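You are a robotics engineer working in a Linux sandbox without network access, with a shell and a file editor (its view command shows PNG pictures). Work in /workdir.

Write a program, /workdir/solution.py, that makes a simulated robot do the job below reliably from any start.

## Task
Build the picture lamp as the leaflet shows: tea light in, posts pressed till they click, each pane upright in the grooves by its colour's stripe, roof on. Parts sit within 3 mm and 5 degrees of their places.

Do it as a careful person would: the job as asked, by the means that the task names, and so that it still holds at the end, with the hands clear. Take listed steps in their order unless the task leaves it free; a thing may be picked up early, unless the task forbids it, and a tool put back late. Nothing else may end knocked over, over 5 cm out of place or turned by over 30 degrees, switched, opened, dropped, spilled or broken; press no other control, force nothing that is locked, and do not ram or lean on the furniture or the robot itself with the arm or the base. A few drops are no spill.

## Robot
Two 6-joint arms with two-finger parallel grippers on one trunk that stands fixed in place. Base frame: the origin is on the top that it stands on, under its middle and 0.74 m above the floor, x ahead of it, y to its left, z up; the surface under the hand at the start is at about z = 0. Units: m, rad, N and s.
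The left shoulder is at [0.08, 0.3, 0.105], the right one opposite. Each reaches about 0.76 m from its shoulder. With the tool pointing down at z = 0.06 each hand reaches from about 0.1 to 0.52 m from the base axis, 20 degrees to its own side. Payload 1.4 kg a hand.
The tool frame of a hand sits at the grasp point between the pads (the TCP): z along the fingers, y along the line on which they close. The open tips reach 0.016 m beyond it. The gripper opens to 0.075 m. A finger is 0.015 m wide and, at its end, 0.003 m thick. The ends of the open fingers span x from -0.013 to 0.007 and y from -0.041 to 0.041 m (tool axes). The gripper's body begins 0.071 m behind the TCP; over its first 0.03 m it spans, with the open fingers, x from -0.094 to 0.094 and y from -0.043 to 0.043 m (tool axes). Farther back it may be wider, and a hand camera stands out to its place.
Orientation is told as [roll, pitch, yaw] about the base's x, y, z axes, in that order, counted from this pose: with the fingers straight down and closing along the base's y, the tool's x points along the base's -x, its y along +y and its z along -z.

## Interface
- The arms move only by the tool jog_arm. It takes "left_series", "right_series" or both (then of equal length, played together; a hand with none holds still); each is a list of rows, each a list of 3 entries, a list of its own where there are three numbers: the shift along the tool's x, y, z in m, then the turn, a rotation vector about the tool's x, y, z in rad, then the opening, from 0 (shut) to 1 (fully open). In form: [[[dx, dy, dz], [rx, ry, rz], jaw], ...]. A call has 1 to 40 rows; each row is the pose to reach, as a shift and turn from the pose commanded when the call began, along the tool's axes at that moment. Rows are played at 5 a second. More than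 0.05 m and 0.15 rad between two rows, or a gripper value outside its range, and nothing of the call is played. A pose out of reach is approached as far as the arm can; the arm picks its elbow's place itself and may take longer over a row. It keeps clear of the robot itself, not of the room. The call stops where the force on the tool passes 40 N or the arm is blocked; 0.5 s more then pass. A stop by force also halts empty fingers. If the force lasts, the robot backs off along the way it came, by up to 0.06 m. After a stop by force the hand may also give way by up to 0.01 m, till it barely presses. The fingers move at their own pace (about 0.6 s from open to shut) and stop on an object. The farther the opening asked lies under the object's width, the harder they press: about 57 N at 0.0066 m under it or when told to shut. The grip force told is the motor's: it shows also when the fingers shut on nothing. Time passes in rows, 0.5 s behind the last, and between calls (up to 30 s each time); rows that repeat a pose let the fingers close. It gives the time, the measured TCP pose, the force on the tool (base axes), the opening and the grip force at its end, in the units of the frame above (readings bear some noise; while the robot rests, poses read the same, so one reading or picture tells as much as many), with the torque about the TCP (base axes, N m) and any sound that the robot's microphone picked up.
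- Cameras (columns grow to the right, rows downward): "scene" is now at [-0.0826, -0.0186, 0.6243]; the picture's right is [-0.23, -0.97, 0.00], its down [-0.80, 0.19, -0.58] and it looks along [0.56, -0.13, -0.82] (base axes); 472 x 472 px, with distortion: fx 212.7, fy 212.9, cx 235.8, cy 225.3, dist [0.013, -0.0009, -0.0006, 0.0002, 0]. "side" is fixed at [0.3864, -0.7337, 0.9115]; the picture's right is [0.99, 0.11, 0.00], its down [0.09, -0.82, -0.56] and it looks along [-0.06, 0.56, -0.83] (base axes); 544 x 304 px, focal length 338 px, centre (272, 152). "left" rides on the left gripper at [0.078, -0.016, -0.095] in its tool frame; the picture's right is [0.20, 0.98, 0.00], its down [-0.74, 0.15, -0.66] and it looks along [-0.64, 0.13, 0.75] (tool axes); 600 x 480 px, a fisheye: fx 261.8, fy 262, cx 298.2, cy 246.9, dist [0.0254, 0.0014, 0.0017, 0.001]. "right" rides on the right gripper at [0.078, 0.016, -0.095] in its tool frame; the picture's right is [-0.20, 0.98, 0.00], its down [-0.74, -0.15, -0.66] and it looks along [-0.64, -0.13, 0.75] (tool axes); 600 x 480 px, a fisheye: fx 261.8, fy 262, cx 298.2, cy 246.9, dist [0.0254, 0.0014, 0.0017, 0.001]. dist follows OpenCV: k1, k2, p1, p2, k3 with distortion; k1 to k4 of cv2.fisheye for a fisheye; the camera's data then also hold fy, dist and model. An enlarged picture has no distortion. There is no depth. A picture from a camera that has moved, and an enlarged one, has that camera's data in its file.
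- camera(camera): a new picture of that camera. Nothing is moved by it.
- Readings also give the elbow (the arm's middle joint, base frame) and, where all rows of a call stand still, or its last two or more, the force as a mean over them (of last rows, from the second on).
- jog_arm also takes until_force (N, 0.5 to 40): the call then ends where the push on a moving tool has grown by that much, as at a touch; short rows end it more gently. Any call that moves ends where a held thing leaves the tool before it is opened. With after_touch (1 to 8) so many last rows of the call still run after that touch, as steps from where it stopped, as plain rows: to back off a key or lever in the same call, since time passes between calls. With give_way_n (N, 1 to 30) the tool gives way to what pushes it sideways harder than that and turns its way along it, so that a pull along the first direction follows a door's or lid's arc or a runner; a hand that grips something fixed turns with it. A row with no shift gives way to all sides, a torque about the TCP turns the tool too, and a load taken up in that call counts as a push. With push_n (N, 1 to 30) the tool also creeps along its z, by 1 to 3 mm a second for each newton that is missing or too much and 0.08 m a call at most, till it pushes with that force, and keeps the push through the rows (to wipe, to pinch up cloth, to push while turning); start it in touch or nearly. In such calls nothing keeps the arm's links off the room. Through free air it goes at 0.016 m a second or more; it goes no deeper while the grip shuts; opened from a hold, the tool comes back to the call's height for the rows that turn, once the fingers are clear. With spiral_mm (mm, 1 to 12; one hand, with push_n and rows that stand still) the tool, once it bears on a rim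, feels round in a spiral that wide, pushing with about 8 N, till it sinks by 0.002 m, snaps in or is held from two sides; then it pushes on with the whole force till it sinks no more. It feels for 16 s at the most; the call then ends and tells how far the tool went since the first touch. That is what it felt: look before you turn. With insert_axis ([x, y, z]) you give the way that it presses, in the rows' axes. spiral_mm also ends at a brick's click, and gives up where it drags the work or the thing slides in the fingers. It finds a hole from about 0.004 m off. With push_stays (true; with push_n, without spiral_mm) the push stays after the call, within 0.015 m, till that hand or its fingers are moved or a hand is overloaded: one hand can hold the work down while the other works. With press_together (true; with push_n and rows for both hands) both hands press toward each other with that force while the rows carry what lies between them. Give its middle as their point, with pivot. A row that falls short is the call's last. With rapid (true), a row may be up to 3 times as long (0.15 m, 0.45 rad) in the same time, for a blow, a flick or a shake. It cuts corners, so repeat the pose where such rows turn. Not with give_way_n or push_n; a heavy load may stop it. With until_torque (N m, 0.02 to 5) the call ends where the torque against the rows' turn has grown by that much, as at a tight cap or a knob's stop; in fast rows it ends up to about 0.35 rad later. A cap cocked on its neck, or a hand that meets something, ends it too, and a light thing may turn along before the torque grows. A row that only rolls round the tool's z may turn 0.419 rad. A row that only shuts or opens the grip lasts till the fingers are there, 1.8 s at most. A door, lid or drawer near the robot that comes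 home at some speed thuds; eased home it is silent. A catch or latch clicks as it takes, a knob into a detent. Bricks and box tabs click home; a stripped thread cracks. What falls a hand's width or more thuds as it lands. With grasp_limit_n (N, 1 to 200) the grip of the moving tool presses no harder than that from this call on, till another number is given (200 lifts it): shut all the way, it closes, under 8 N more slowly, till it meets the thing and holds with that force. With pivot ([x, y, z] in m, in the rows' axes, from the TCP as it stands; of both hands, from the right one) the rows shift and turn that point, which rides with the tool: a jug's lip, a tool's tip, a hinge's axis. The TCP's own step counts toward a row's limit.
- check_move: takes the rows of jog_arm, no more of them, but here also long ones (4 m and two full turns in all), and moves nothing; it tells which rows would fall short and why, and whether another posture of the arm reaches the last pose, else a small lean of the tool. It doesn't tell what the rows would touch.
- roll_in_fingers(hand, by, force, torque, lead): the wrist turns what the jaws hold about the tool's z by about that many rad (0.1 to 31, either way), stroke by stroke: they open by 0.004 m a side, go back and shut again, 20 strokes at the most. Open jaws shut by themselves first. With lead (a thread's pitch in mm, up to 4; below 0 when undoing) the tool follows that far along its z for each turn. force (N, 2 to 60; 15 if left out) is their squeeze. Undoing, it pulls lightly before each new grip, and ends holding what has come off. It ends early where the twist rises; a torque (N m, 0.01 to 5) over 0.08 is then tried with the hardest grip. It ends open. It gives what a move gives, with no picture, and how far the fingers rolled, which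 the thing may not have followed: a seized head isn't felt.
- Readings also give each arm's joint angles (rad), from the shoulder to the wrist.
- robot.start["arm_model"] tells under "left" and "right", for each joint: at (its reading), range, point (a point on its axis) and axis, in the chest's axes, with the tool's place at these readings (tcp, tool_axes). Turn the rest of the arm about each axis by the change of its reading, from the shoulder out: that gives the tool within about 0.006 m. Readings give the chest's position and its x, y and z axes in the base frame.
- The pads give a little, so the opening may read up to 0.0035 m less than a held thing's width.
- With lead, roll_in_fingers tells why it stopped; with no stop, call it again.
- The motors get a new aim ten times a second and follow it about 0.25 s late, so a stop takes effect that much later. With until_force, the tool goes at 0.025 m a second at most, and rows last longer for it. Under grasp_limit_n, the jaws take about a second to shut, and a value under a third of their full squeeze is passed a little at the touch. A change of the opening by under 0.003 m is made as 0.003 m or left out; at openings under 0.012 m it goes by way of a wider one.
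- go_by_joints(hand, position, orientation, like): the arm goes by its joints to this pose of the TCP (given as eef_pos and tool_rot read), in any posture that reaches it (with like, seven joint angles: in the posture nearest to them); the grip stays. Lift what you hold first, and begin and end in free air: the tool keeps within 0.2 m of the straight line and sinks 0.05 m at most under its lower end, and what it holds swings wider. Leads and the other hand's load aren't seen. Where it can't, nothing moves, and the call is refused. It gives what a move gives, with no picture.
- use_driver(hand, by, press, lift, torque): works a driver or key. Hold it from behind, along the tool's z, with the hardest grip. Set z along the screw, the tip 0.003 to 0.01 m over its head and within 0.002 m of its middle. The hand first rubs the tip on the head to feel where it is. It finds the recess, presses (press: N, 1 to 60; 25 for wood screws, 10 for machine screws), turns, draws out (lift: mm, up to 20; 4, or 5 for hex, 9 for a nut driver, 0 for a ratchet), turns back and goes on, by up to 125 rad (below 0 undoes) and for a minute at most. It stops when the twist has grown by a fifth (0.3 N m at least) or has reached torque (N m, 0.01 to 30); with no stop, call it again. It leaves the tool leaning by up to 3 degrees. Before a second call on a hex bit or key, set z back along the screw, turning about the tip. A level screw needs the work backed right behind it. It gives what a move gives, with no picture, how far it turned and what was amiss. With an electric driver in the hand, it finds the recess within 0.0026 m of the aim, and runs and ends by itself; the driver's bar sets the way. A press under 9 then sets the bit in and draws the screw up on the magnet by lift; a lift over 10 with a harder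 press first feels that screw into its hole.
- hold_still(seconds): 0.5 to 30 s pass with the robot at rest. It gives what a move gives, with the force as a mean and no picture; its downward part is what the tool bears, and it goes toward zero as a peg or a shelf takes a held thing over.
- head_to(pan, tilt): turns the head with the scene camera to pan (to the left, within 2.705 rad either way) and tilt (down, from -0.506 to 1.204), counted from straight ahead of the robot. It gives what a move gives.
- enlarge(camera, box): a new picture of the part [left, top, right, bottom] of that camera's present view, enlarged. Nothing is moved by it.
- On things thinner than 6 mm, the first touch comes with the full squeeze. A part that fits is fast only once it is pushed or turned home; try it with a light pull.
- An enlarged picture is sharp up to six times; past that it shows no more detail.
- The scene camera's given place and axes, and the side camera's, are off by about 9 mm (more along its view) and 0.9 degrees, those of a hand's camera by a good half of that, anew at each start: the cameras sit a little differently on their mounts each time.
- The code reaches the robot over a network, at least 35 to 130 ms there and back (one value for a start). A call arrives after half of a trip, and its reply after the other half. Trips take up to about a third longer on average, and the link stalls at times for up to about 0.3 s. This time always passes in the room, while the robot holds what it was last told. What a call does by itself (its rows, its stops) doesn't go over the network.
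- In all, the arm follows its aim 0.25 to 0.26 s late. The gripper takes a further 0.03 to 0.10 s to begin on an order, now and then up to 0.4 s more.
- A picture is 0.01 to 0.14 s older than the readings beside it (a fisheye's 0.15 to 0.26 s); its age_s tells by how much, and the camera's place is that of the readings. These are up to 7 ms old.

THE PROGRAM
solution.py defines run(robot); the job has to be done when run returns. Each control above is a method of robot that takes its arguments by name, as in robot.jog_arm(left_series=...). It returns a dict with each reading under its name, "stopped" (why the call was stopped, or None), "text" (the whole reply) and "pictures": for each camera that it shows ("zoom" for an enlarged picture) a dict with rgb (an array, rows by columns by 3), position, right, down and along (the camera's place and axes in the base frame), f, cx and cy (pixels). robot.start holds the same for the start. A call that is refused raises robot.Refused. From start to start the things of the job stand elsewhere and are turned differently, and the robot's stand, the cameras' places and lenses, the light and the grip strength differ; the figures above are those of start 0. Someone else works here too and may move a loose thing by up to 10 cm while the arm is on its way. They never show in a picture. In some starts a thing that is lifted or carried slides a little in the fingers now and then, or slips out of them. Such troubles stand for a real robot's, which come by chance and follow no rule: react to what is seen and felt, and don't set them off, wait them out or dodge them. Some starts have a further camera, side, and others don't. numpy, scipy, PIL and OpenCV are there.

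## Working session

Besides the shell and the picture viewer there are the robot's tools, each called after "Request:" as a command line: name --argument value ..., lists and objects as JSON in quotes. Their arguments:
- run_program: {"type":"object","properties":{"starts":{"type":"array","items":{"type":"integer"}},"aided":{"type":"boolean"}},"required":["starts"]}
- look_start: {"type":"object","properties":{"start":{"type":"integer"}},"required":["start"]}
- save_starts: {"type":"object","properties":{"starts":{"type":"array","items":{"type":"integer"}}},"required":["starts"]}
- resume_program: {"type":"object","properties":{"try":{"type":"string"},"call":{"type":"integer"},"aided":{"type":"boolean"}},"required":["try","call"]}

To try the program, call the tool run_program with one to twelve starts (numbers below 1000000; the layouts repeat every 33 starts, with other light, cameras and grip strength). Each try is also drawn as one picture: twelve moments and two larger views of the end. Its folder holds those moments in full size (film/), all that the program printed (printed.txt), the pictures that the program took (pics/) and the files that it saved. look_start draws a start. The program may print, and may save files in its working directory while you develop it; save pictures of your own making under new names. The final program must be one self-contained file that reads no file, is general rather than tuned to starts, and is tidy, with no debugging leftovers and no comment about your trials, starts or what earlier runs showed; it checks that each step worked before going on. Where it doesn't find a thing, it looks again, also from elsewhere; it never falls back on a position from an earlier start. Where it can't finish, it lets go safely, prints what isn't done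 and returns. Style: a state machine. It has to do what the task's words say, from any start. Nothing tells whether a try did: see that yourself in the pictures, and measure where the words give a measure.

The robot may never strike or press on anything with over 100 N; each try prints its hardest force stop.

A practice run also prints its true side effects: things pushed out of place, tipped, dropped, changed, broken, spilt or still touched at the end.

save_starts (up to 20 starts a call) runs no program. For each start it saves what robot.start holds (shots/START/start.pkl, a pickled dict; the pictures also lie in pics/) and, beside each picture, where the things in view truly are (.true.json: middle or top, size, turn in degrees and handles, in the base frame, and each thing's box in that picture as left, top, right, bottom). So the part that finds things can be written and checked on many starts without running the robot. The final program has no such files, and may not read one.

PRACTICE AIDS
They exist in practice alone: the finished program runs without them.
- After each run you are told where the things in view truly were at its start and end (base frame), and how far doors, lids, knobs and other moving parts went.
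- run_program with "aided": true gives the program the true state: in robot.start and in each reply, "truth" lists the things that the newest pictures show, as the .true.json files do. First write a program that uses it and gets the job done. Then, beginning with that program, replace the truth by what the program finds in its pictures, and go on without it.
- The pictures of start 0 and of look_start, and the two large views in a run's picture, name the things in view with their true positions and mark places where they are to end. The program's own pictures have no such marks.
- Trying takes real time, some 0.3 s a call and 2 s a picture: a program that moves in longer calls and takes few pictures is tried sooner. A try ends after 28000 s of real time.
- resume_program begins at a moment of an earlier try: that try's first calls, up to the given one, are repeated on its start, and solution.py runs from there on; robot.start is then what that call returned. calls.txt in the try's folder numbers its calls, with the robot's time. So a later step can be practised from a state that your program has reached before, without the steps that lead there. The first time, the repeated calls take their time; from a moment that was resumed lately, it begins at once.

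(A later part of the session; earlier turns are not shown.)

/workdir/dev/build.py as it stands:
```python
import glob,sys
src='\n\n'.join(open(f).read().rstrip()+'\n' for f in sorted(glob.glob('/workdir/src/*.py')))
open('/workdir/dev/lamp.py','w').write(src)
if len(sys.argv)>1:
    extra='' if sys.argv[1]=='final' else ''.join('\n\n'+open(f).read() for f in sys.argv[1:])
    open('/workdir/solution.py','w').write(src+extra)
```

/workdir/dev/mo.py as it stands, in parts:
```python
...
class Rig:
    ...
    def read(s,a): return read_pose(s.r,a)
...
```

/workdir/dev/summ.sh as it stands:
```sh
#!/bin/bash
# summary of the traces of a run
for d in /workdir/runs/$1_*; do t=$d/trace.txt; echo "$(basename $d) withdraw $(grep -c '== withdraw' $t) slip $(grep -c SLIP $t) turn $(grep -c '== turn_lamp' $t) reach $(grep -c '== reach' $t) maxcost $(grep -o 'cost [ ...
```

Request:
run_program --starts '[310,311,312,313,314,315,316,317,318,320,321,322]'

```text
start 310: the program ran to its end; ended at 567 s after 534 calls; force stops 0; side effects: none; picture: runs/058_start310/film.png
truly, at the start (base frame, m): picture lamp base middle [0.356, 0.02, 0.013], turned 20.0 degrees; electric tea light middle [0.167, 0.082, 0.018], turned 46.0 degrees; red picture pane middle [0.239, -0.173, 0.054], turned -94.0 degrees; blue picture pane middle [0.158, -0.168, 0.054], turned -94.0 degrees; green picture pane middle [0.284, -0.177, 0.054], turned -94.0 degrees; yellow picture pane middle [0.2, -0.171, 0.054], turned -94.0 degrees; picture lamp roof middle [0.545, 0.153, 0.028], turned -29.0 degrees; corner post middle [0.46, 0.322, 0.06], turned -123.0 degrees; corner post middle [0.436, 0.284, 0.06], turned -123.0 degrees; corner post middle [0.411, 0.246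, 0.06], turned -123.0 degrees; corner post middle [0.387, 0.209, 0.06], turned -123.0 degrees; post holder middle [0.423, 0.265, 0.015], turned -123.0 degrees; pane holder middle [0.219, -0.172, 0.012], turned -94.0 degrees; snake plant middle [0.203, -0.608, 0.25], turned -110.0 degrees; picture lamp leaflet middle [0.603, -0.108, 0.133], turned -134.0 degrees
truly, at the end (base frame, m): picture lamp base middle [0.356, 0.02, 0.013], turned 20.0 degrees; electric tea light middle [0.355, 0.021, 0.037], turned 61.0 degrees; red picture pane middle [0.372, -0.025, 0.068], turned -160.0 degrees; blue picture pane middle [0.401, 0.037, 0.068], turned -70.0 degrees; green picture pane middle [0.34, 0.065, 0.068], turned -160.0 degrees; yellow picture pane middle [0.311, 0.005, 0.068], turned -70.0 degrees; picture lamp roof middle [0.356, 0.02, 0.138], turned -70.0 degrees; corner post middle [0.294, 0.049, 0.064], turned -160.0 degrees; corner post middle [0.384, 0.082, 0.064], turned -160.0 degrees; corner post middle [0.327, -0.041, 0.064], turned -161.0 degrees; corner post middle [0.417, -0.009, 0.064], turned -161.0 degrees; post holder middle [0.424, 0.265, 0.015], turned -123.0 degrees
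The lamp is built.

start 311: the program ran to its end; ended at 774 s after 727 calls; force stops 0; side effects: none; picture: runs/058_start311/film.png
truly, at the start (base frame, m): picture lamp base middle [0.383, -0.001, 0.013], turned 126.0 degrees; electric tea light middle [0.257, 0.15, 0.018], turned -98.0 degrees; red picture pane middle [0.204, -0.14, 0.054], turned -157.0 degrees; blue picture pane middle [0.172, -0.065, 0.054], turned -157.0 degrees; green picture pane middle [0.221, -0.181, 0.054], turned -157.0 degrees; yellow picture pane middle [0.188, -0.103, 0.054], turned -157.0 degrees; picture lamp roof middle [0.556, 0.185, 0.028], turned -69.0 degrees; corner post middle [0.496, 0.319, 0.06], turned -167.0 degrees; corner post middle [0.453, 0.309, 0.06], turned -167.0 degrees; corner post middle [0.409, 0.298, 0.06], turned -167.0 degrees; corner post middle [0.365, 0.288, 0.06], turned -167.0 degrees; post holder middle [0.431, 0.303, 0.015], turned -167.0 degrees; snake plant middle [0.102, -0.557, 0.25], turned -119.0 degrees; pane holder middle [0.196, -0.122, 0.012], turned -157.0 degrees; picture lamp leaflet middle [0.506, -0.179, 0.133], turned -139.0 degrees
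truly, at the end (base frame, m): picture lamp base middle [0.377, -0.004, 0.013], turned 105.0 degrees; electric tea light middle [0.377, -0.005, 0.037], turned -128.0 degrees; red picture pane middle [0.423, 0.008, 0.068], turned -76.0 degrees; blue picture pane middle [0.365, 0.042, 0.068], turned -165.0 degrees; green picture pane middle [0.33, -0.016, 0.068], turned -75.0 degrees; yellow picture pane middle [0.39, -0.05, 0.068], turned -165.0 degrees; picture lamp roof middle [0.378, -0.004, 0.138], turned -75.0 degrees; corner post middle [0.436, -0.038, 0.064], turned 105.0 degrees; corner post middle [0.343, -0.063, 0.064], turned 105.0 degrees; corner post middle [0.411, 0.055, 0.064], turned 105.0 degrees; corner post middle [0.318, 0.03, 0.064], turned 105.0 degrees; picture lamp leaflet middle [0.506, -0.179, 0.133], turned -139.0 degrees; post holder middle [0.431, 0.304, 0.015], turned -167.0 degrees
DEV c663 the left arm fell short: stopped in row 5 (left hand): the held thing left the tool; the commanded pose is now the measured one
The lamp is built.

start 312: the program ran to its end; ended at 565 s after 570 calls; force stops 0; side effects: none; picture: runs/058_start312/film.png
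truly, at the start (base frame, m): picture lamp base middle [0.392, 0.05, 0.013], turned 32.0 degrees; electric tea light middle [0.275, 0.153, 0.018], turned -109.0 degrees; red picture pane middle [0.221, -0.138, 0.054], turned -161.0 degrees; blue picture pane middle [0.194, -0.061, 0.054], turned -161.0 degrees; green picture pane middle [0.236, -0.18, 0.054], turned -161.0 degrees; yellow picture pane middle [0.208, -0.101, 0.054], turned -161.0 degrees; picture lamp roof middle [0.617, 0.206, 0.028], turned 120.0 degrees; corner post middle [0.525, 0.297, 0.06], turned -161.0 degrees; corner post middle [0.482, 0.282, 0.06], turned -161.0 degrees; corner post middle [0.44, 0.267, 0.06], turned -161.0 degrees; corner post middle [0.397, 0.252, 0.06], turned -161.0 degrees; post holder middle [0.461, 0.274, 0.015], turned -161.0 degrees; pane holder middle [0.215, -0.119, 0.012], turned -161.0 degrees; picture lamp leaflet middle [0.631, -0.082, 0.133], turned -142.0 degrees; snake plant middle [0.091, -0.568, 0.25], turned -122.0 degrees
truly, at the end (base frame, m): picture lamp base middle [0.392, 0.05, 0.013], turned 32.0 degrees; red picture pane middle [0.418, 0.009, 0.068], turned -148.0 degrees; blue picture pane middle [0.433, 0.075, 0.068], turned 121.0 degrees; green picture pane middle [0.368, 0.091, 0.068], turned -148.0 degrees; yellow picture pane middle [0.351, 0.025, 0.068], turned 121.0 degrees; picture lamp roof middle [0.393, 0.05, 0.138], turned 31.0 degrees; corner post middle [0.458, 0.034, 0.064], turned 121.0 degrees; corner post middle [0.376, -0.016, 0.064], turned 121.0 degrees; corner post middle [0.408, 0.116, 0.064], turned 121.0 degrees; corner post middle [0.326, 0.066, 0.064], turned 122.0 degrees
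The lamp is built.

start 313: the program ran to its end; ended at 658 s after 575 calls; force stops 0; side effects: none; picture: runs/058_start313/film.png
truly, at the start (base frame, m): picture lamp base middle [0.252, -0.229, 0.013], turned -160.0 degrees; electric tea light middle [0.324, -0.403, 0.018], turned -40.0 degrees; red picture pane middle [0.344, -0.552, 0.054], turned -102.0 degrees; blue picture pane middle [0.264, -0.536, 0.054], turned -102.0 degrees; green picture pane middle [0.388, -0.562, 0.054], turned -102.0 degrees; yellow picture pane middle [0.305, -0.544, 0.054], turned -102.0 degrees; picture lamp roof middle [0.505, -0.001, 0.028], turned -79.0 degrees; corner post middle [0.276, 0.11, 0.06], turned -108.0 degrees; corner post middle [0.261, 0.068, 0.06], turned -108.0 degrees; corner post middle [0.247, 0.025, 0.06], turned -108.0 degrees; corner post middle [0.233, -0.018, 0.06], turned -108.0 degrees; picture lamp leaflet middle [0.644, -0.309, 0.133], turned -85.0 degrees; pane holder middle [0.325, -0.548, 0.012], turned -102.0 degrees; post holder middle [0.254, 0.046, 0.015], turned -108.0 degrees; mug middle [0.714, 0.378, 0.048], turned 53.0 degrees
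truly, at the end (base frame, m): picture lamp base middle [0.245, -0.232, 0.013], turned -139.0 degrees; electric tea light middle [0.244, -0.233, 0.037], turned 21.0 degrees; red picture pane middle [0.213, -0.196, 0.068], turned 41.0 degrees; blue picture pane middle [0.209, -0.264, 0.068], turned -48.0 degrees; green picture pane middle [0.277, -0.268, 0.068], turned 42.0 degrees; yellow picture pane middle [0.281, -0.2, 0.068], turned -48.0 degrees; picture lamp roof middle [0.246, -0.232, 0.138], turned -49.0 degrees; corner post middle [0.313, -0.237, 0.064], turned -139.0 degrees; corner post middle [0.249, -0.165, 0.064], turned -138.0 degrees; corner post middle [0.24, -0.3, 0.064], turned -139.0 degrees; corner post middle [0.177, -0.228, 0.064], turned -139.0 degrees
The lamp is built.

start 314: the program ran to its end; ended at 670 s after 591 calls; force stops 0; side effects: none; picture: runs/058_start314/film.png
truly, at the start (base frame, m): picture lamp base middle [0.451, -0.15, 0.013], turned -169.0 degrees; electric tea light middle [0.187, -0.153, 0.018], turned 92.0 degrees; red picture pane middle [0.424, -0.363, 0.054], turned -88.0 degrees; blue picture pane middle [0.343, -0.366, 0.054], turned -88.0 degrees; green picture pane middle [0.469, -0.361, 0.054], turned -88.0 degrees; yellow picture pane middle [0.385, -0.364, 0.054], turned -88.0 degrees; picture lamp roof middle [0.436, 0.167, 0.028], turned 142.0 degrees; corner post middle [0.249, 0.211, 0.06], turned -105.0 degrees; corner post middle [0.237, 0.167, 0.06], turned -105.0 degrees; corner post middle [0.226, 0.124, 0.06], turned -105.0 degrees; corner post middle [0.214, 0.08, 0.06], turned -105.0 degrees; pane holder middle [0.405, -0.364, 0.012], turned -88.0 degrees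; post holder middle [0.232, 0.145, 0.015], turned -105.0 degrees; mug middle [0.676, 0.566, 0.048], turned 54.0 degrees; picture lamp leaflet middle [0.706, 0.02, 0.133], turned -86.0 degrees
truly, at the end (base frame, m): picture lamp base middle [0.445, -0.158, 0.013], turned -172.0 degrees; red picture pane middle [0.439, -0.111, 0.068], turned 8.0 degrees; blue picture pane middle [0.397, -0.164, 0.068], turned 97.0 degrees; green picture pane middle [0.451, -0.206, 0.068], turned 8.0 degrees; yellow picture pane middle [0.493, -0.152, 0.068], turned 97.0 degrees; picture lamp roof middle [0.445, -0.158, 0.138], turned 98.0 degrees; corner post middle [0.404, -0.212, 0.064], turned -173.0 degrees; corner post middle [0.486, -0.104, 0.064], turned -173.0 degrees; corner post middle [0.499, -0.199, 0.064], turned -173.0 degrees; corner post middle [0.391, -0.117, 0.064], turned -173.0 degrees
The lamp is built.

start 315: the program ran to its end; ended at 772 s after 634 calls; force stops 0; side effects: none; picture: runs/058_start315/film.png
truly, at the start (base frame, m): picture lamp base middle [0.22, -0.166, 0.013], turned 70.0 degrees; electric tea light middle [0.296, -0.326, 0.018], turned 23.0 degrees; red picture pane middle [0.472, -0.385, 0.054], turned -51.0 degrees; blue picture pane middle [0.409, -0.437, 0.054], turned -51.0 degrees; green picture pane middle [0.506, -0.357, 0.054], turned -51.0 degrees; yellow picture pane middle [0.441, -0.41, 0.054], turned -51.0 degrees; picture lamp roof middle [0.361, 0.049, 0.028], turned 24.0 degrees; corner post middle [0.162, 0.125, 0.06], turned -84.0 degrees; corner post middle [0.167, 0.08, 0.06], turned -84.0 degrees; corner post middle [0.171, 0.035, 0.06], turned -84.0 degrees; corner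 post middle [0.175, -0.01, 0.06], turned -84.0 degrees; mug middle [0.683, 0.468, 0.048], turned 54.0 degrees; pane holder middle [0.456, -0.398, 0.012], turned -51.0 degrees; post holder middle [0.169, 0.057, 0.015], turned -84.0 degrees
truly, at the end (base frame, m): picture lamp base middle [0.221, -0.17, 0.013], turned 92.0 degrees; electric tea light middle [0.22, -0.17, 0.037], turned 119.0 degrees; red picture pane middle [0.269, -0.168, 0.068], turned 92.0 degrees; blue picture pane middle [0.219, -0.122, 0.068], turned 2.0 degrees; green picture pane middle [0.173, -0.171, 0.068], turned 92.0 degrees; yellow picture pane middle [0.223, -0.218, 0.068], turned 2.0 degrees; picture lamp roof middle [0.221, -0.17, 0.138], turned 2.0 degrees; corner post middle [0.271, -0.216, 0.064], turned -177.0 degrees; corner post middle [0.171, -0.124, 0.064], turned -89.0 degrees; corner post middle [0.267, -0.12, 0.064], turned 2.0 degrees; corner post middle [0.175, -0.22, 0.064], turned -88.0 degrees
DEV c63 the tea light is not where it was
The lamp is built.

start 316: the program ran to its end; ended at 660 s after 621 calls; force stops 0; side effects: none; picture: runs/058_start316/film.png
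truly, at the start (base frame, m): picture lamp base middle [0.373, -0.097, 0.013], turned -102.0 degrees; electric tea light middle [0.113, -0.125, 0.018], turned 173.0 degrees; red picture pane middle [0.439, -0.311, 0.054], turned -95.0 degrees; blue picture pane middle [0.358, -0.304, 0.054], turned -95.0 degrees; green picture pane middle [0.484, -0.315, 0.054], turned -95.0 degrees; yellow picture pane middle [0.4, -0.308, 0.054], turned -95.0 degrees; picture lamp roof middle [0.401, 0.187, 0.028], turned 177.0 degrees; corner post middle [0.189, 0.101, 0.06], turned -93.0 degrees; corner post middle [0.187, 0.056, 0.06], turned -93.0 degrees; corner post middle [0.185, 0.011, 0.06], turned -93.0 degrees; corner post middle [0.182, -0.034, 0.06], turned -93.0 degrees; pane holder middle [0.42, -0.31, 0.012], turned -95.0 degrees; picture lamp leaflet middle [0.649, -0.22, 0.133], turned -89.0 degrees; post holder middle [0.186, 0.034, 0.015], turned -93.0 degrees; mug middle [0.746, 0.449, 0.048], turned 44.0 degrees
truly, at the end (base frame, m): picture lamp base middle [0.373, -0.097, 0.013], turned -102.0 degrees; electric tea light middle [0.372, -0.096, 0.037], turned 143.0 degrees; red picture pane middle [0.327, -0.086, 0.068], turned -102.0 degrees; blue picture pane middle [0.363, -0.144, 0.068], turned 168.0 degrees; green picture pane middle [0.42, -0.107, 0.068], turned -102.0 degrees; yellow picture pane middle [0.383, -0.05, 0.068], turned 168.0 degrees; picture lamp roof middle [0.373, -0.097, 0.138], turned 168.0 degrees; corner post middle [0.43, -0.06, 0.064], turned 170.0 degrees; corner post middle [0.336, -0.04, 0.064], turned -101.0 degrees; corner post middle [0.41, -0.154, 0.064], turned 168.0 degrees; corner post middle [0.316, -0.133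, 0.064], turned 167.0 degrees; pane holder middle [0.419, -0.31, 0.012], turned -95.0 degrees
DEV c548 the right arm fell short: stopped in row 5 (right hand): the held thing left the tool; the commanded pose is now the measured one
DEV c565 the roof is not where it was
The lamp is built.

start 317: the program ran to its end; ended at 601 s after 568 calls; force stops 0; side effects: none; picture: runs/058_start317/film.png
truly, at the start (base frame, m): picture lamp base middle [0.318, 0.239, 0.013], turned -118.0 degrees; electric tea light middle [0.164, 0.132, 0.018], turned -164.0 degrees; red picture pane middle [0.262, 0.0, 0.054], turned -100.0 degrees; blue picture pane middle [0.182, 0.014, 0.054], turned -100.0 degrees; green picture pane middle [0.306, -0.008, 0.054], turned -100.0 degrees; yellow picture pane middle [0.223, 0.007, 0.054], turned -100.0 degrees; picture lamp roof middle [0.396, 0.506, 0.028], turned 123.0 degrees; corner post middle [0.167, 0.565, 0.06], turned -63.0 degrees; corner post middle [0.187, 0.525, 0.06], turned -63.0 degrees; corner post middle [0.207, 0.484, 0.06], turned -63.0 degrees; corner post middle [0.227, 0.444, 0.06], turned -63.0 degrees; picture lamp leaflet middle [0.592, 0.311, 0.133], turned -94.0 degrees; snake plant middle [0.587, -0.324, 0.25], turned -75.0 degrees; pane holder middle [0.243, 0.003, 0.012], turned -100.0 degrees; post holder middle [0.197, 0.505, 0.015], turned -63.0 degrees
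truly, at the end (base frame, m): picture lamp base middle [0.315, 0.241, 0.013], turned -139.0 degrees; electric tea light middle [0.315, 0.24, 0.037], turned -109.0 degrees; red picture pane middle [0.284, 0.277, 0.068], turned 41.0 degrees; blue picture pane middle [0.279, 0.209, 0.068], turned -49.0 degrees; green picture pane middle [0.347, 0.205, 0.068], turned 41.0 degrees; yellow picture pane middle [0.351, 0.272, 0.068], turned -49.0 degrees; picture lamp roof middle [0.316, 0.24, 0.138], turned 41.0 degrees; corner post middle [0.248, 0.245, 0.064], turned -139.0 degrees; corner post middle [0.32, 0.308, 0.064], turned -139.0 degrees; corner post middle [0.31, 0.173, 0.064], turned -139.0 degrees; corner post middle [0.383, 0.236, 0.064], turned -139.0 degrees; picture lamp leaflet middle [0.592, 0.311, 0.133], turned -94.0 degrees
The lamp is built.

start 318: the program ran to its end; ended at 599 s after 619 calls; force stops 0; side effects: none; picture: runs/058_start318/film.png
truly, at the start (base frame, m): picture lamp base middle [0.375, -0.004, 0.013], turned -34.0 degrees; electric tea light middle [0.232, 0.084, 0.018], turned 83.0 degrees; red picture pane middle [0.177, -0.035, 0.054], turned -138.0 degrees; blue picture pane middle [0.123, 0.026, 0.054], turned -138.0 degrees; green picture pane middle [0.206, -0.068, 0.054], turned -138.0 degrees; yellow picture pane middle [0.151, -0.005, 0.054], turned -138.0 degrees; picture lamp roof middle [0.608, 0.162, 0.028], turned -1.0 degrees; corner post middle [0.444, 0.245, 0.06], turned -136.0 degrees; corner post middle [0.412, 0.213, 0.06], turned -136.0 degrees; corner post middle [0.38, 0.182, 0.06], turned -136.0 degrees; corner post middle [0.348, 0.15, 0.06], turned -136.0 degrees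; post holder middle [0.396, 0.198, 0.015], turned -136.0 degrees; picture lamp leaflet middle [0.577, -0.17, 0.133], turned -137.0 degrees; pane holder middle [0.164, -0.02, 0.012], turned -138.0 degrees; snake plant middle [0.115, -0.587, 0.25], turned -117.0 degrees
truly, at the end (base frame, m): picture lamp base middle [0.375, -0.004, 0.013], turned -34.0 degrees; electric tea light middle [0.375, -0.004, 0.037], turned 85.0 degrees; red picture pane middle [0.348, -0.043, 0.068], turned -34.0 degrees; blue picture pane middle [0.414, -0.031, 0.068], turned -124.0 degrees; green picture pane middle [0.402, 0.036, 0.068], turned -34.0 degrees; yellow picture pane middle [0.335, 0.024, 0.068], turned -124.0 degrees; picture lamp roof middle [0.375, -0.005, 0.138], turned -34.0 degrees; corner post middle [0.362, 0.063, 0.064], turned -124.0 degrees; corner post middle [0.308, -0.017, 0.064], turned -124.0 degrees; corner post middle [0.441, 0.009, 0.064], turned -124.0 degrees; corner post middle [0.388, -0.07, 0.064], turned -125.0 degrees
The lamp is built.

start 320: the program ran to its end; ended at 556 s after 556 calls; force stops 0; side effects: none; picture: runs/058_start320/film.png
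truly, at the start (base frame, m): picture lamp base middle [0.266, 0.26, 0.013], turned -150.0 degrees; electric tea light middle [0.117, 0.166, 0.018], turned 84.0 degrees; red picture pane middle [0.371, 0.031, 0.054], turned -81.0 degrees; blue picture pane middle [0.291, 0.019, 0.054], turned -81.0 degrees; green picture pane middle [0.416, 0.037, 0.054], turned -81.0 degrees; yellow picture pane middle [0.332, 0.025, 0.054], turned -81.0 degrees; picture lamp roof middle [0.341, 0.501, 0.028], turned 170.0 degrees; corner post middle [0.129, 0.561, 0.06], turned -72.0 degrees; corner post middle [0.143, 0.518, 0.06], turned -72.0 degrees; corner post middle [0.157, 0.476, 0.06], turned -72.0 degrees; corner post middle [0.171, 0.433, 0.06], turned -72.0 degrees; picture lamp leaflet middle [0.565, 0.185, 0.133], turned -94.0 degrees; snake plant middle [0.567, -0.363, 0.25], turned -73.0 degrees; pane holder middle [0.352, 0.028, 0.012], turned -81.0 degrees; post holder middle [0.15, 0.497, 0.015], turned -72.0 degrees
truly, at the end (base frame, m): picture lamp base middle [0.266, 0.26, 0.013], turned -150.0 degrees; red picture pane middle [0.242, 0.301, 0.068], turned 30.0 degrees; blue picture pane middle [0.224, 0.236, 0.068], turned -60.0 degrees; green picture pane middle [0.29, 0.218, 0.068], turned 30.0 degrees; yellow picture pane middle [0.307, 0.284, 0.068], turned -60.0 degrees; picture lamp roof middle [0.266, 0.259, 0.138], turned 120.0 degrees; corner post middle [0.283, 0.325, 0.064], turned -150.0 degrees; corner post middle [0.248, 0.194, 0.064], turned 119.0 degrees; corner post middle [0.2, 0.277, 0.064], turned -60.0 degrees; corner post middle [0.331, 0.242, 0.064], turned -60.0 degrees; picture lamp leaflet middle [0.565, 0.185, 0.133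], turned -94.0 degrees
The lamp is built.

start 321: the program ran to its end; ended at 553 s after 548 calls; force stops 0; side effects: none; picture: runs/058_start321/film.png
truly, at the start (base frame, m): picture lamp base middle [0.319, 0.211, 0.013], turned -175.0 degrees; electric tea light middle [0.141, 0.092, 0.018], turned -80.0 degrees; red picture pane middle [0.416, -0.007, 0.054], turned -71.0 degrees; blue picture pane middle [0.339, -0.034, 0.054], turned -71.0 degrees; green picture pane middle [0.458, 0.007, 0.054], turned -71.0 degrees; yellow picture pane middle [0.379, -0.02, 0.054], turned -71.0 degrees; picture lamp roof middle [0.361, 0.441, 0.028], turned 8.0 degrees; corner post middle [0.16, 0.62, 0.06], turned -105.0 degrees; corner post middle [0.148, 0.576, 0.06], turned -105.0 degrees; corner post middle [0.137, 0.532, 0.06], turned -105.0 degrees; corner post middle [0.125, 0.489, 0.06], turned -105.0 degrees; picture lamp leaflet middle [0.571, 0.303, 0.133], turned -91.0 degrees; snake plant middle [0.624, -0.346, 0.25], turned -69.0 degrees; pane holder middle [0.397, -0.014, 0.012], turned -71.0 degrees; post holder middle [0.143, 0.554, 0.015], turned -105.0 degrees
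truly, at the end (base frame, m): picture lamp base middle [0.319, 0.211, 0.013], turned -175.0 degrees; electric tea light middle [0.319, 0.212, 0.037], turned -23.0 degrees; red picture pane middle [0.315, 0.258, 0.068], turned 5.0 degrees; blue picture pane middle [0.271, 0.207, 0.068], turned -85.0 degrees; green picture pane middle [0.324, 0.163, 0.068], turned 5.0 degrees; yellow picture pane middle [0.367, 0.215, 0.068], turned -86.0 degrees; picture lamp roof middle [0.319, 0.21, 0.138], turned 5.0 degrees; corner post middle [0.267, 0.255, 0.064], turned -175.0 degrees; corner post middle [0.371, 0.167, 0.064], turned -176.0 degrees; corner post middle [0.275, 0.159, 0.064], turned -175.0 degrees; corner post middle [0.363, 0.263, 0.064], turned -176.0 degrees; picture lamp leaflet middle [0.571, 0.303, 0.133], turned -91.0 degrees
The lamp is built.

start 322: the program ran to its end; ended at 715 s after 611 calls; force stops 0; side effects: none; picture: runs/058_start322/film.png
truly, at the start (base frame, m): picture lamp base middle [0.458, -0.074, 0.013], turned -153.0 degrees; electric tea light middle [0.31, -0.16, 0.018], turned -57.0 degrees; red picture pane middle [0.289, -0.38, 0.054], turned -66.0 degrees; blue picture pane middle [0.214, -0.412, 0.054], turned -66.0 degrees; green picture pane middle [0.33, -0.362, 0.054], turned -66.0 degrees; yellow picture pane middle [0.253, -0.395, 0.054], turned -66.0 degrees; picture lamp roof middle [0.384, 0.19, 0.028], turned 26.0 degrees; corner post middle [0.217, 0.217, 0.06], turned -93.0 degrees; corner post middle [0.214, 0.172, 0.06], turned -93.0 degrees; corner post middle [0.212, 0.127, 0.06], turned -93.0 degrees; corner post middle [0.21, 0.082, 0.06], turned -93.0 degrees; pane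 holder middle [0.271, -0.387, 0.012], turned -66.0 degrees; post holder middle [0.213, 0.15, 0.015], turned -93.0 degrees; mug middle [0.704, 0.562, 0.048], turned 53.0 degrees
truly, at the end (base frame, m): picture lamp base middle [0.451, -0.081, 0.013], turned -174.0 degrees; electric tea light middle [0.451, -0.081, 0.037], turned -75.0 degrees; red picture pane middle [0.446, -0.033, 0.068], turned 6.0 degrees; blue picture pane middle [0.403, -0.085, 0.068], turned 96.0 degrees; green picture pane middle [0.456, -0.128, 0.068], turned 6.0 degrees; yellow picture pane middle [0.499, -0.076, 0.068], turned 95.0 degrees; picture lamp roof middle [0.451, -0.08, 0.138], turned 6.0 degrees; corner post middle [0.408, -0.133, 0.064], turned -175.0 degrees; corner post middle [0.494, -0.028, 0.064], turned -173.0 degrees; corner post middle [0.504, -0.124, 0.064], turned -173.0 degrees; corner post middle [0.399, -0.038, 0.064], turned -175.0 degrees
The lamp is built.
```

```bash
cd /workdir && dev/summ.sh 058; for s in 312 314 320; do grep "part base tea light" runs/058_start$s/trace.txt; done; grep -v "fit " runs/058_start311/trace.txt | awk '$2>="c650" && $2<="c680"' | cut -c1-170 | grep -v "find pic"; grep -v "fit " runs/058_start316/trace.txt | awk '$2>="c536" && $2<="c590"' | cut -c1-170 | grep -v "find pic [0-9]* \[1[048]"
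```

```text
058_start310 withdraw 0 slip 1 turn 0 reach 10 maxcost 0.32 
058_start311 withdraw 3 slip 3 turn 2 reach 11 maxcost 0.81 c663('the left arm fell short: stopped in row 5 (left hand): the held thing left the tool; the commanded pose is now the measured one') 
058_start312 withdraw 0 slip 0 turn 0 reach 10 maxcost 0.71 
058_start313 withdraw 0 slip 1 turn 2 reach 10 maxcost 0.38 
058_start314 withdraw 0 slip 2 turn 2 reach 10 maxcost 0.54 
058_start315 withdraw 0 slip 3 turn 1 reach 11 maxcost 0.57 c063('the tea light is not where it was') 
058_start316 withdraw 1 slip 2 turn 0 reach 12 maxcost 0.71 c548('the right arm fell short: stopped in row 5 (right hand): the held thing left the tool; the commanded pose is now the measured one') c565('the roof is not where it was') 
058_start317 withdraw 1 slip 0 turn 1 reach 10 maxcost 0.38 
058_start318 withdraw 1 slip 2 turn 0 reach 11 maxcost 1.14 
058_start320 withdraw 0 slip 0 turn 0 reach 10 maxcost 0.39 
058_start321 withdraw 0 slip 0 turn 0 reach 10 maxcost 1.15 
058_start322 withdraw 0 slip 1 turn 2 reach 10 maxcost 0.43 
   68 c063 part base tea light 0.92 [ -0.7   0.3   0.4 |  0.2  0.0 -0.0]
   71 c066 part base tea light 0.92 [  0.0  -0.6   0.4 | -0.1  0.0  0.0]
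   75 c069 part base tea light 0.92 [ -0.4   0.4   0.3 | -0.2 -0.1  0.2]
  686 c652    kf right base chi 0.4 off [-0.2 -0.1  0.1  3.2 -0.7  5.4] slop [  0.3   0.1   1.0 | -0.1  0.3  0.1] at [375.7 -11.6] 14.5
  686 c652 part base yellow pane 0.94 [  0.2  -0.6  -0.1 | -0.4 -0.1 -0.0]
  686 c652 == choose
  686 c652 == reach roof left tilt 30 z 54 cost 0.43
  695 c655    kf left roof chi 4.9 off [-0.7  0.6 -0.4 -0.1 -1.2  1.6] slop [ -0.6  -0.6   3.3 | -0.1 -0.3 -0.0] at [556.3 181.5] -69.4
  698 c658    kf left roof chi 2.0 off [-0.8  0.6 -0.4 -0.1 -1.2  1.6] slop [ -0.5  -1.3   3.0 | -0.2 -0.2 -0.1] at [556.2 182. ] -69.3
  698 c658 == grasp
  701 c659    jog left 7 {'until_force': 22} F [0.0, -1.3, 1.4] open 0.0441 {}
  703 c661    jog left 1 {'grasp_limit_n': 200} F [5.2, -2.0, 4.0] open 0.0206 {}
  703 c662    kf left roof chi 1.3 off [-0.8  0.6 -0.4 -0.1 -1.2  1.5] slop [ -0.3  -1.7   3.0 | -0.2 -0.2  0.0] at [556.1 182.3] -69.3
  705 c663    jog left 6 {} F [1.4, 0.2, 0.1] open 0.0 {'stopped': 'stopped in row 5 (left hand): the held thing left the tool; '}
  705 c663 !! SETBACK Setback('the left arm fell short: stopped in row 5 (left hand): the held thing left the tool; the commanded pose is now the measured one')
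  705 c663 == recover
  706 c664    jog left 1 {'grasp_limit_n': 200} F [-0.1, -0.4, 0.4] open 0.0444 {}
  708 c665 == survey
  714 c673 == choose
  714 c673 == reach roof left tilt 30 z 54 cost 0.81
  722 c675    kf left roof chi 2.8 off [-0.7  0.6 -0.4 -0.1 -1.1  1.6] slop [ -0.4  -0.6   3.7 | -0.2 -0.1  0.0] at [553.7 179.9] -70.0
  724 c678    kf left roof chi 1.6 off [-0.7  0.6 -0.4 -0.  -1.1  1.6] slop [  0.2  -0.5   3.2 | -0.2 -0.0 -0.1] at [553. 180.] -70.0
  724 c678 == grasp
  727 c679    jog left 7 {'until_force': 22} F [-5.0, 1.9, -0.5] open 0.0444 {}
  551 c538    kf right base chi 0.2 off [ 0.7 -0.4 -0.1  1.9  3.9 -0.2] slop [  0.5  -0.6   2.3 | -0.0 -0.4 -0.1] at [376.  -94.8] -13.0
  551 c538 part base blue pane 0.97 [  0.1  -0.4  -0.1 | -0.2 -0.2  0.1]
  551 c538 == choose
  551 c538 == reach roof right tilt 40 z 54 cost 0.42
  556 c540    kf right roof chi 2.0 off [ 0.7 -0.3 -0.1  1.9  3.9 -0.3] slop [  0.1  -0.2  -0.6 | -0.4 -0.4 -0.0] at [405.2 190.5] -3.1
  559 c543    kf right roof chi 0.8 off [ 0.7 -0.3 -0.1  1.9  3.9 -0.3] slop [  0.0  -0.1  -0.8 | -0.5 -0.3 -0.0] at [405.2 190.3] -3.1
  559 c543 == grasp
  562 c544    jog right 7 {'until_force': 22} F [-2.6, -3.8, 0.6] open 0.0442 {}
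  564 c546    jog right 1 {'grasp_limit_n': 200} F [-5.4, -7.5, -0.2] open 0.0209 {}
  564 c547    kf right roof chi 0.8 off [ 0.7 -0.3 -0.1  1.9  3.9 -0.3] slop [  0.1  -0.4  -1.2 | -0.5 -0.3  0.0] at [405.2 190.6] -3.1
  566 c548    jog right 6 {} F [2.0, 1.9, 0.1] open 0.0 {'stopped': 'stopped in row 5 (right hand): the held thing left the tool;'}
  566 c548 !! SETBACK Setback('the right arm fell short: stopped in row 5 (right hand): the held thing left the tool; the commanded pose is now the measured one')
  566 c548 == recover
  567 c549    jog right 1 {'grasp_limit_n': 200} F [-3.7, -4.7, -1.7] open 0.0444 {}
  569 c550 == survey
  576 c558 find pic 317 [132.  132.   55.2] 0.78 [401.7 194.4   2.8] -1
  576 c558 == choose
  576 c558 == take_bearings
  584 c560    kf left base chi 2.5 off [ 0.2  0.  -0.  -1.4  0.7  3.2] slop [  0.5  -0.3  -0.4 | -0.1  0.0 -0.1] at [374.6 -94.2] -12.1
  584 c560 == choose
  584 c560 == reach roof left tilt 40 z 54 cost 0.35
  590 c562    kf left roof chi 3.2 off [ 0.1  0.3 -0.2 -1.7  0.6  2.7] slop [  0.2   0.3   1.3 | -0.2 -0.2 -0.1] at [403.1 187.3] 0.4
  593 c565 !! SETBACK Setback('the roof is not where it was')
  593 c565 == recover
  594 c566    jog left 1 {'grasp_limit_n': 200} F [-0.1, 0.4, 1.9] open 0.0439 {}
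  597 c567 == survey
  602 c575 find pic 322 [132.  132.   55.2] 0.78 [433.2 271.3   4.9] -0
  602 c575 == choose
  602 c575 == reach roof left tilt 40 z 54 cost 0.71
  610 c577    kf left roof chi 4.3 off [ 0.4  0.3 -0.3 -1.9  1.3  3.4] slop [  0.1   0.4   2.2 | -0.2 -0.5 -0.0] at [434.9 263.3] 0.2
  613 c580    kf left roof chi 0.8 off [ 0.4  0.3 -0.3 -1.9  1.3  3.5] slop [  0.0   0.7   2.4 | -0.2 -0.4 -0.0] at [434.8 262.8] 0.1
  613 c580 == grasp
  616 c581    jog left 7 {'until_force': 22} F [0.1, 1.3, 1.6] open 0.0439 {}
  618 c582    jog left 1 {'grasp_limit_n': 200} F [1.7, 1.0, 3.1] open 0.0207 {}
  618 c583    kf left roof chi 1.2 off [ 0.4  0.3 -0.1 -2.1  1.3  3.4] slop [ -0.1   0.2   2.3 | -0.2 -0.4 -0.1] at [434.9 263.2] 0.2
  620 c584 == carry
  625 c587    kf left base chi 5.5 off [ 0.4  0.5 -0.2 -2.   1.5  3.9] slop [ -0.3   0.5  -2.2 |  0.3 -0.3 -0.1] at [374.6 -96.3] -12.2
  625 c588 watch [-5.4  9.5 45.7] rot [-2.2 -3.4 -0.1] F [-2.5  1.7 -3.1] lag [ 1.4 -3.5  0.2] inhand [ -0.4   0.1  -0.5 | -0.2 -0.0 -0.2] open 20.9
  625 c588 == line_up
```

```bash
cd /workdir
python3 dev/build.py final && awk 'length>120' solution.py; wc -l solution.py; grep -n "open(\|pickle\|import \|print(\|truth\|DEV" solution.py; python3 -m pyflakes solution.py 2>&1 | head; python3 - <<'E'
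import ast,re
src=open('/workdir/solution.py').read(); t=ast.parse(src)
names=set()
for n in ast.walk(t):
    if isinstance(n,(ast.FunctionDef,ast.ClassDef)): names.add(n.name)
for n in t.body:
    if isinstance(n,ast.Assign):
        for x in ast.walk(n):
            if isinstance(x,ast.Name) and isinstance(x.ctx,ast.Store): names.add(x.id)
print('used once only:',[n for n in names if len(re.findall(r'\b'+n+r'\b',src))<2])
E
cp solution.py bak/final059.py
```

```text
2204 solution.py
8:import collections
9:import dataclasses
10:import functools
11:import itertools
13:import cv2
14:import numpy as np
15:from scipy.spatial.transform import Rotation
2194:        print(f"Not done: {', '.join(left)} ({reasons})." if left else "The lamp is built.")
python3.13: No module named pyflakes
used once only: []
```

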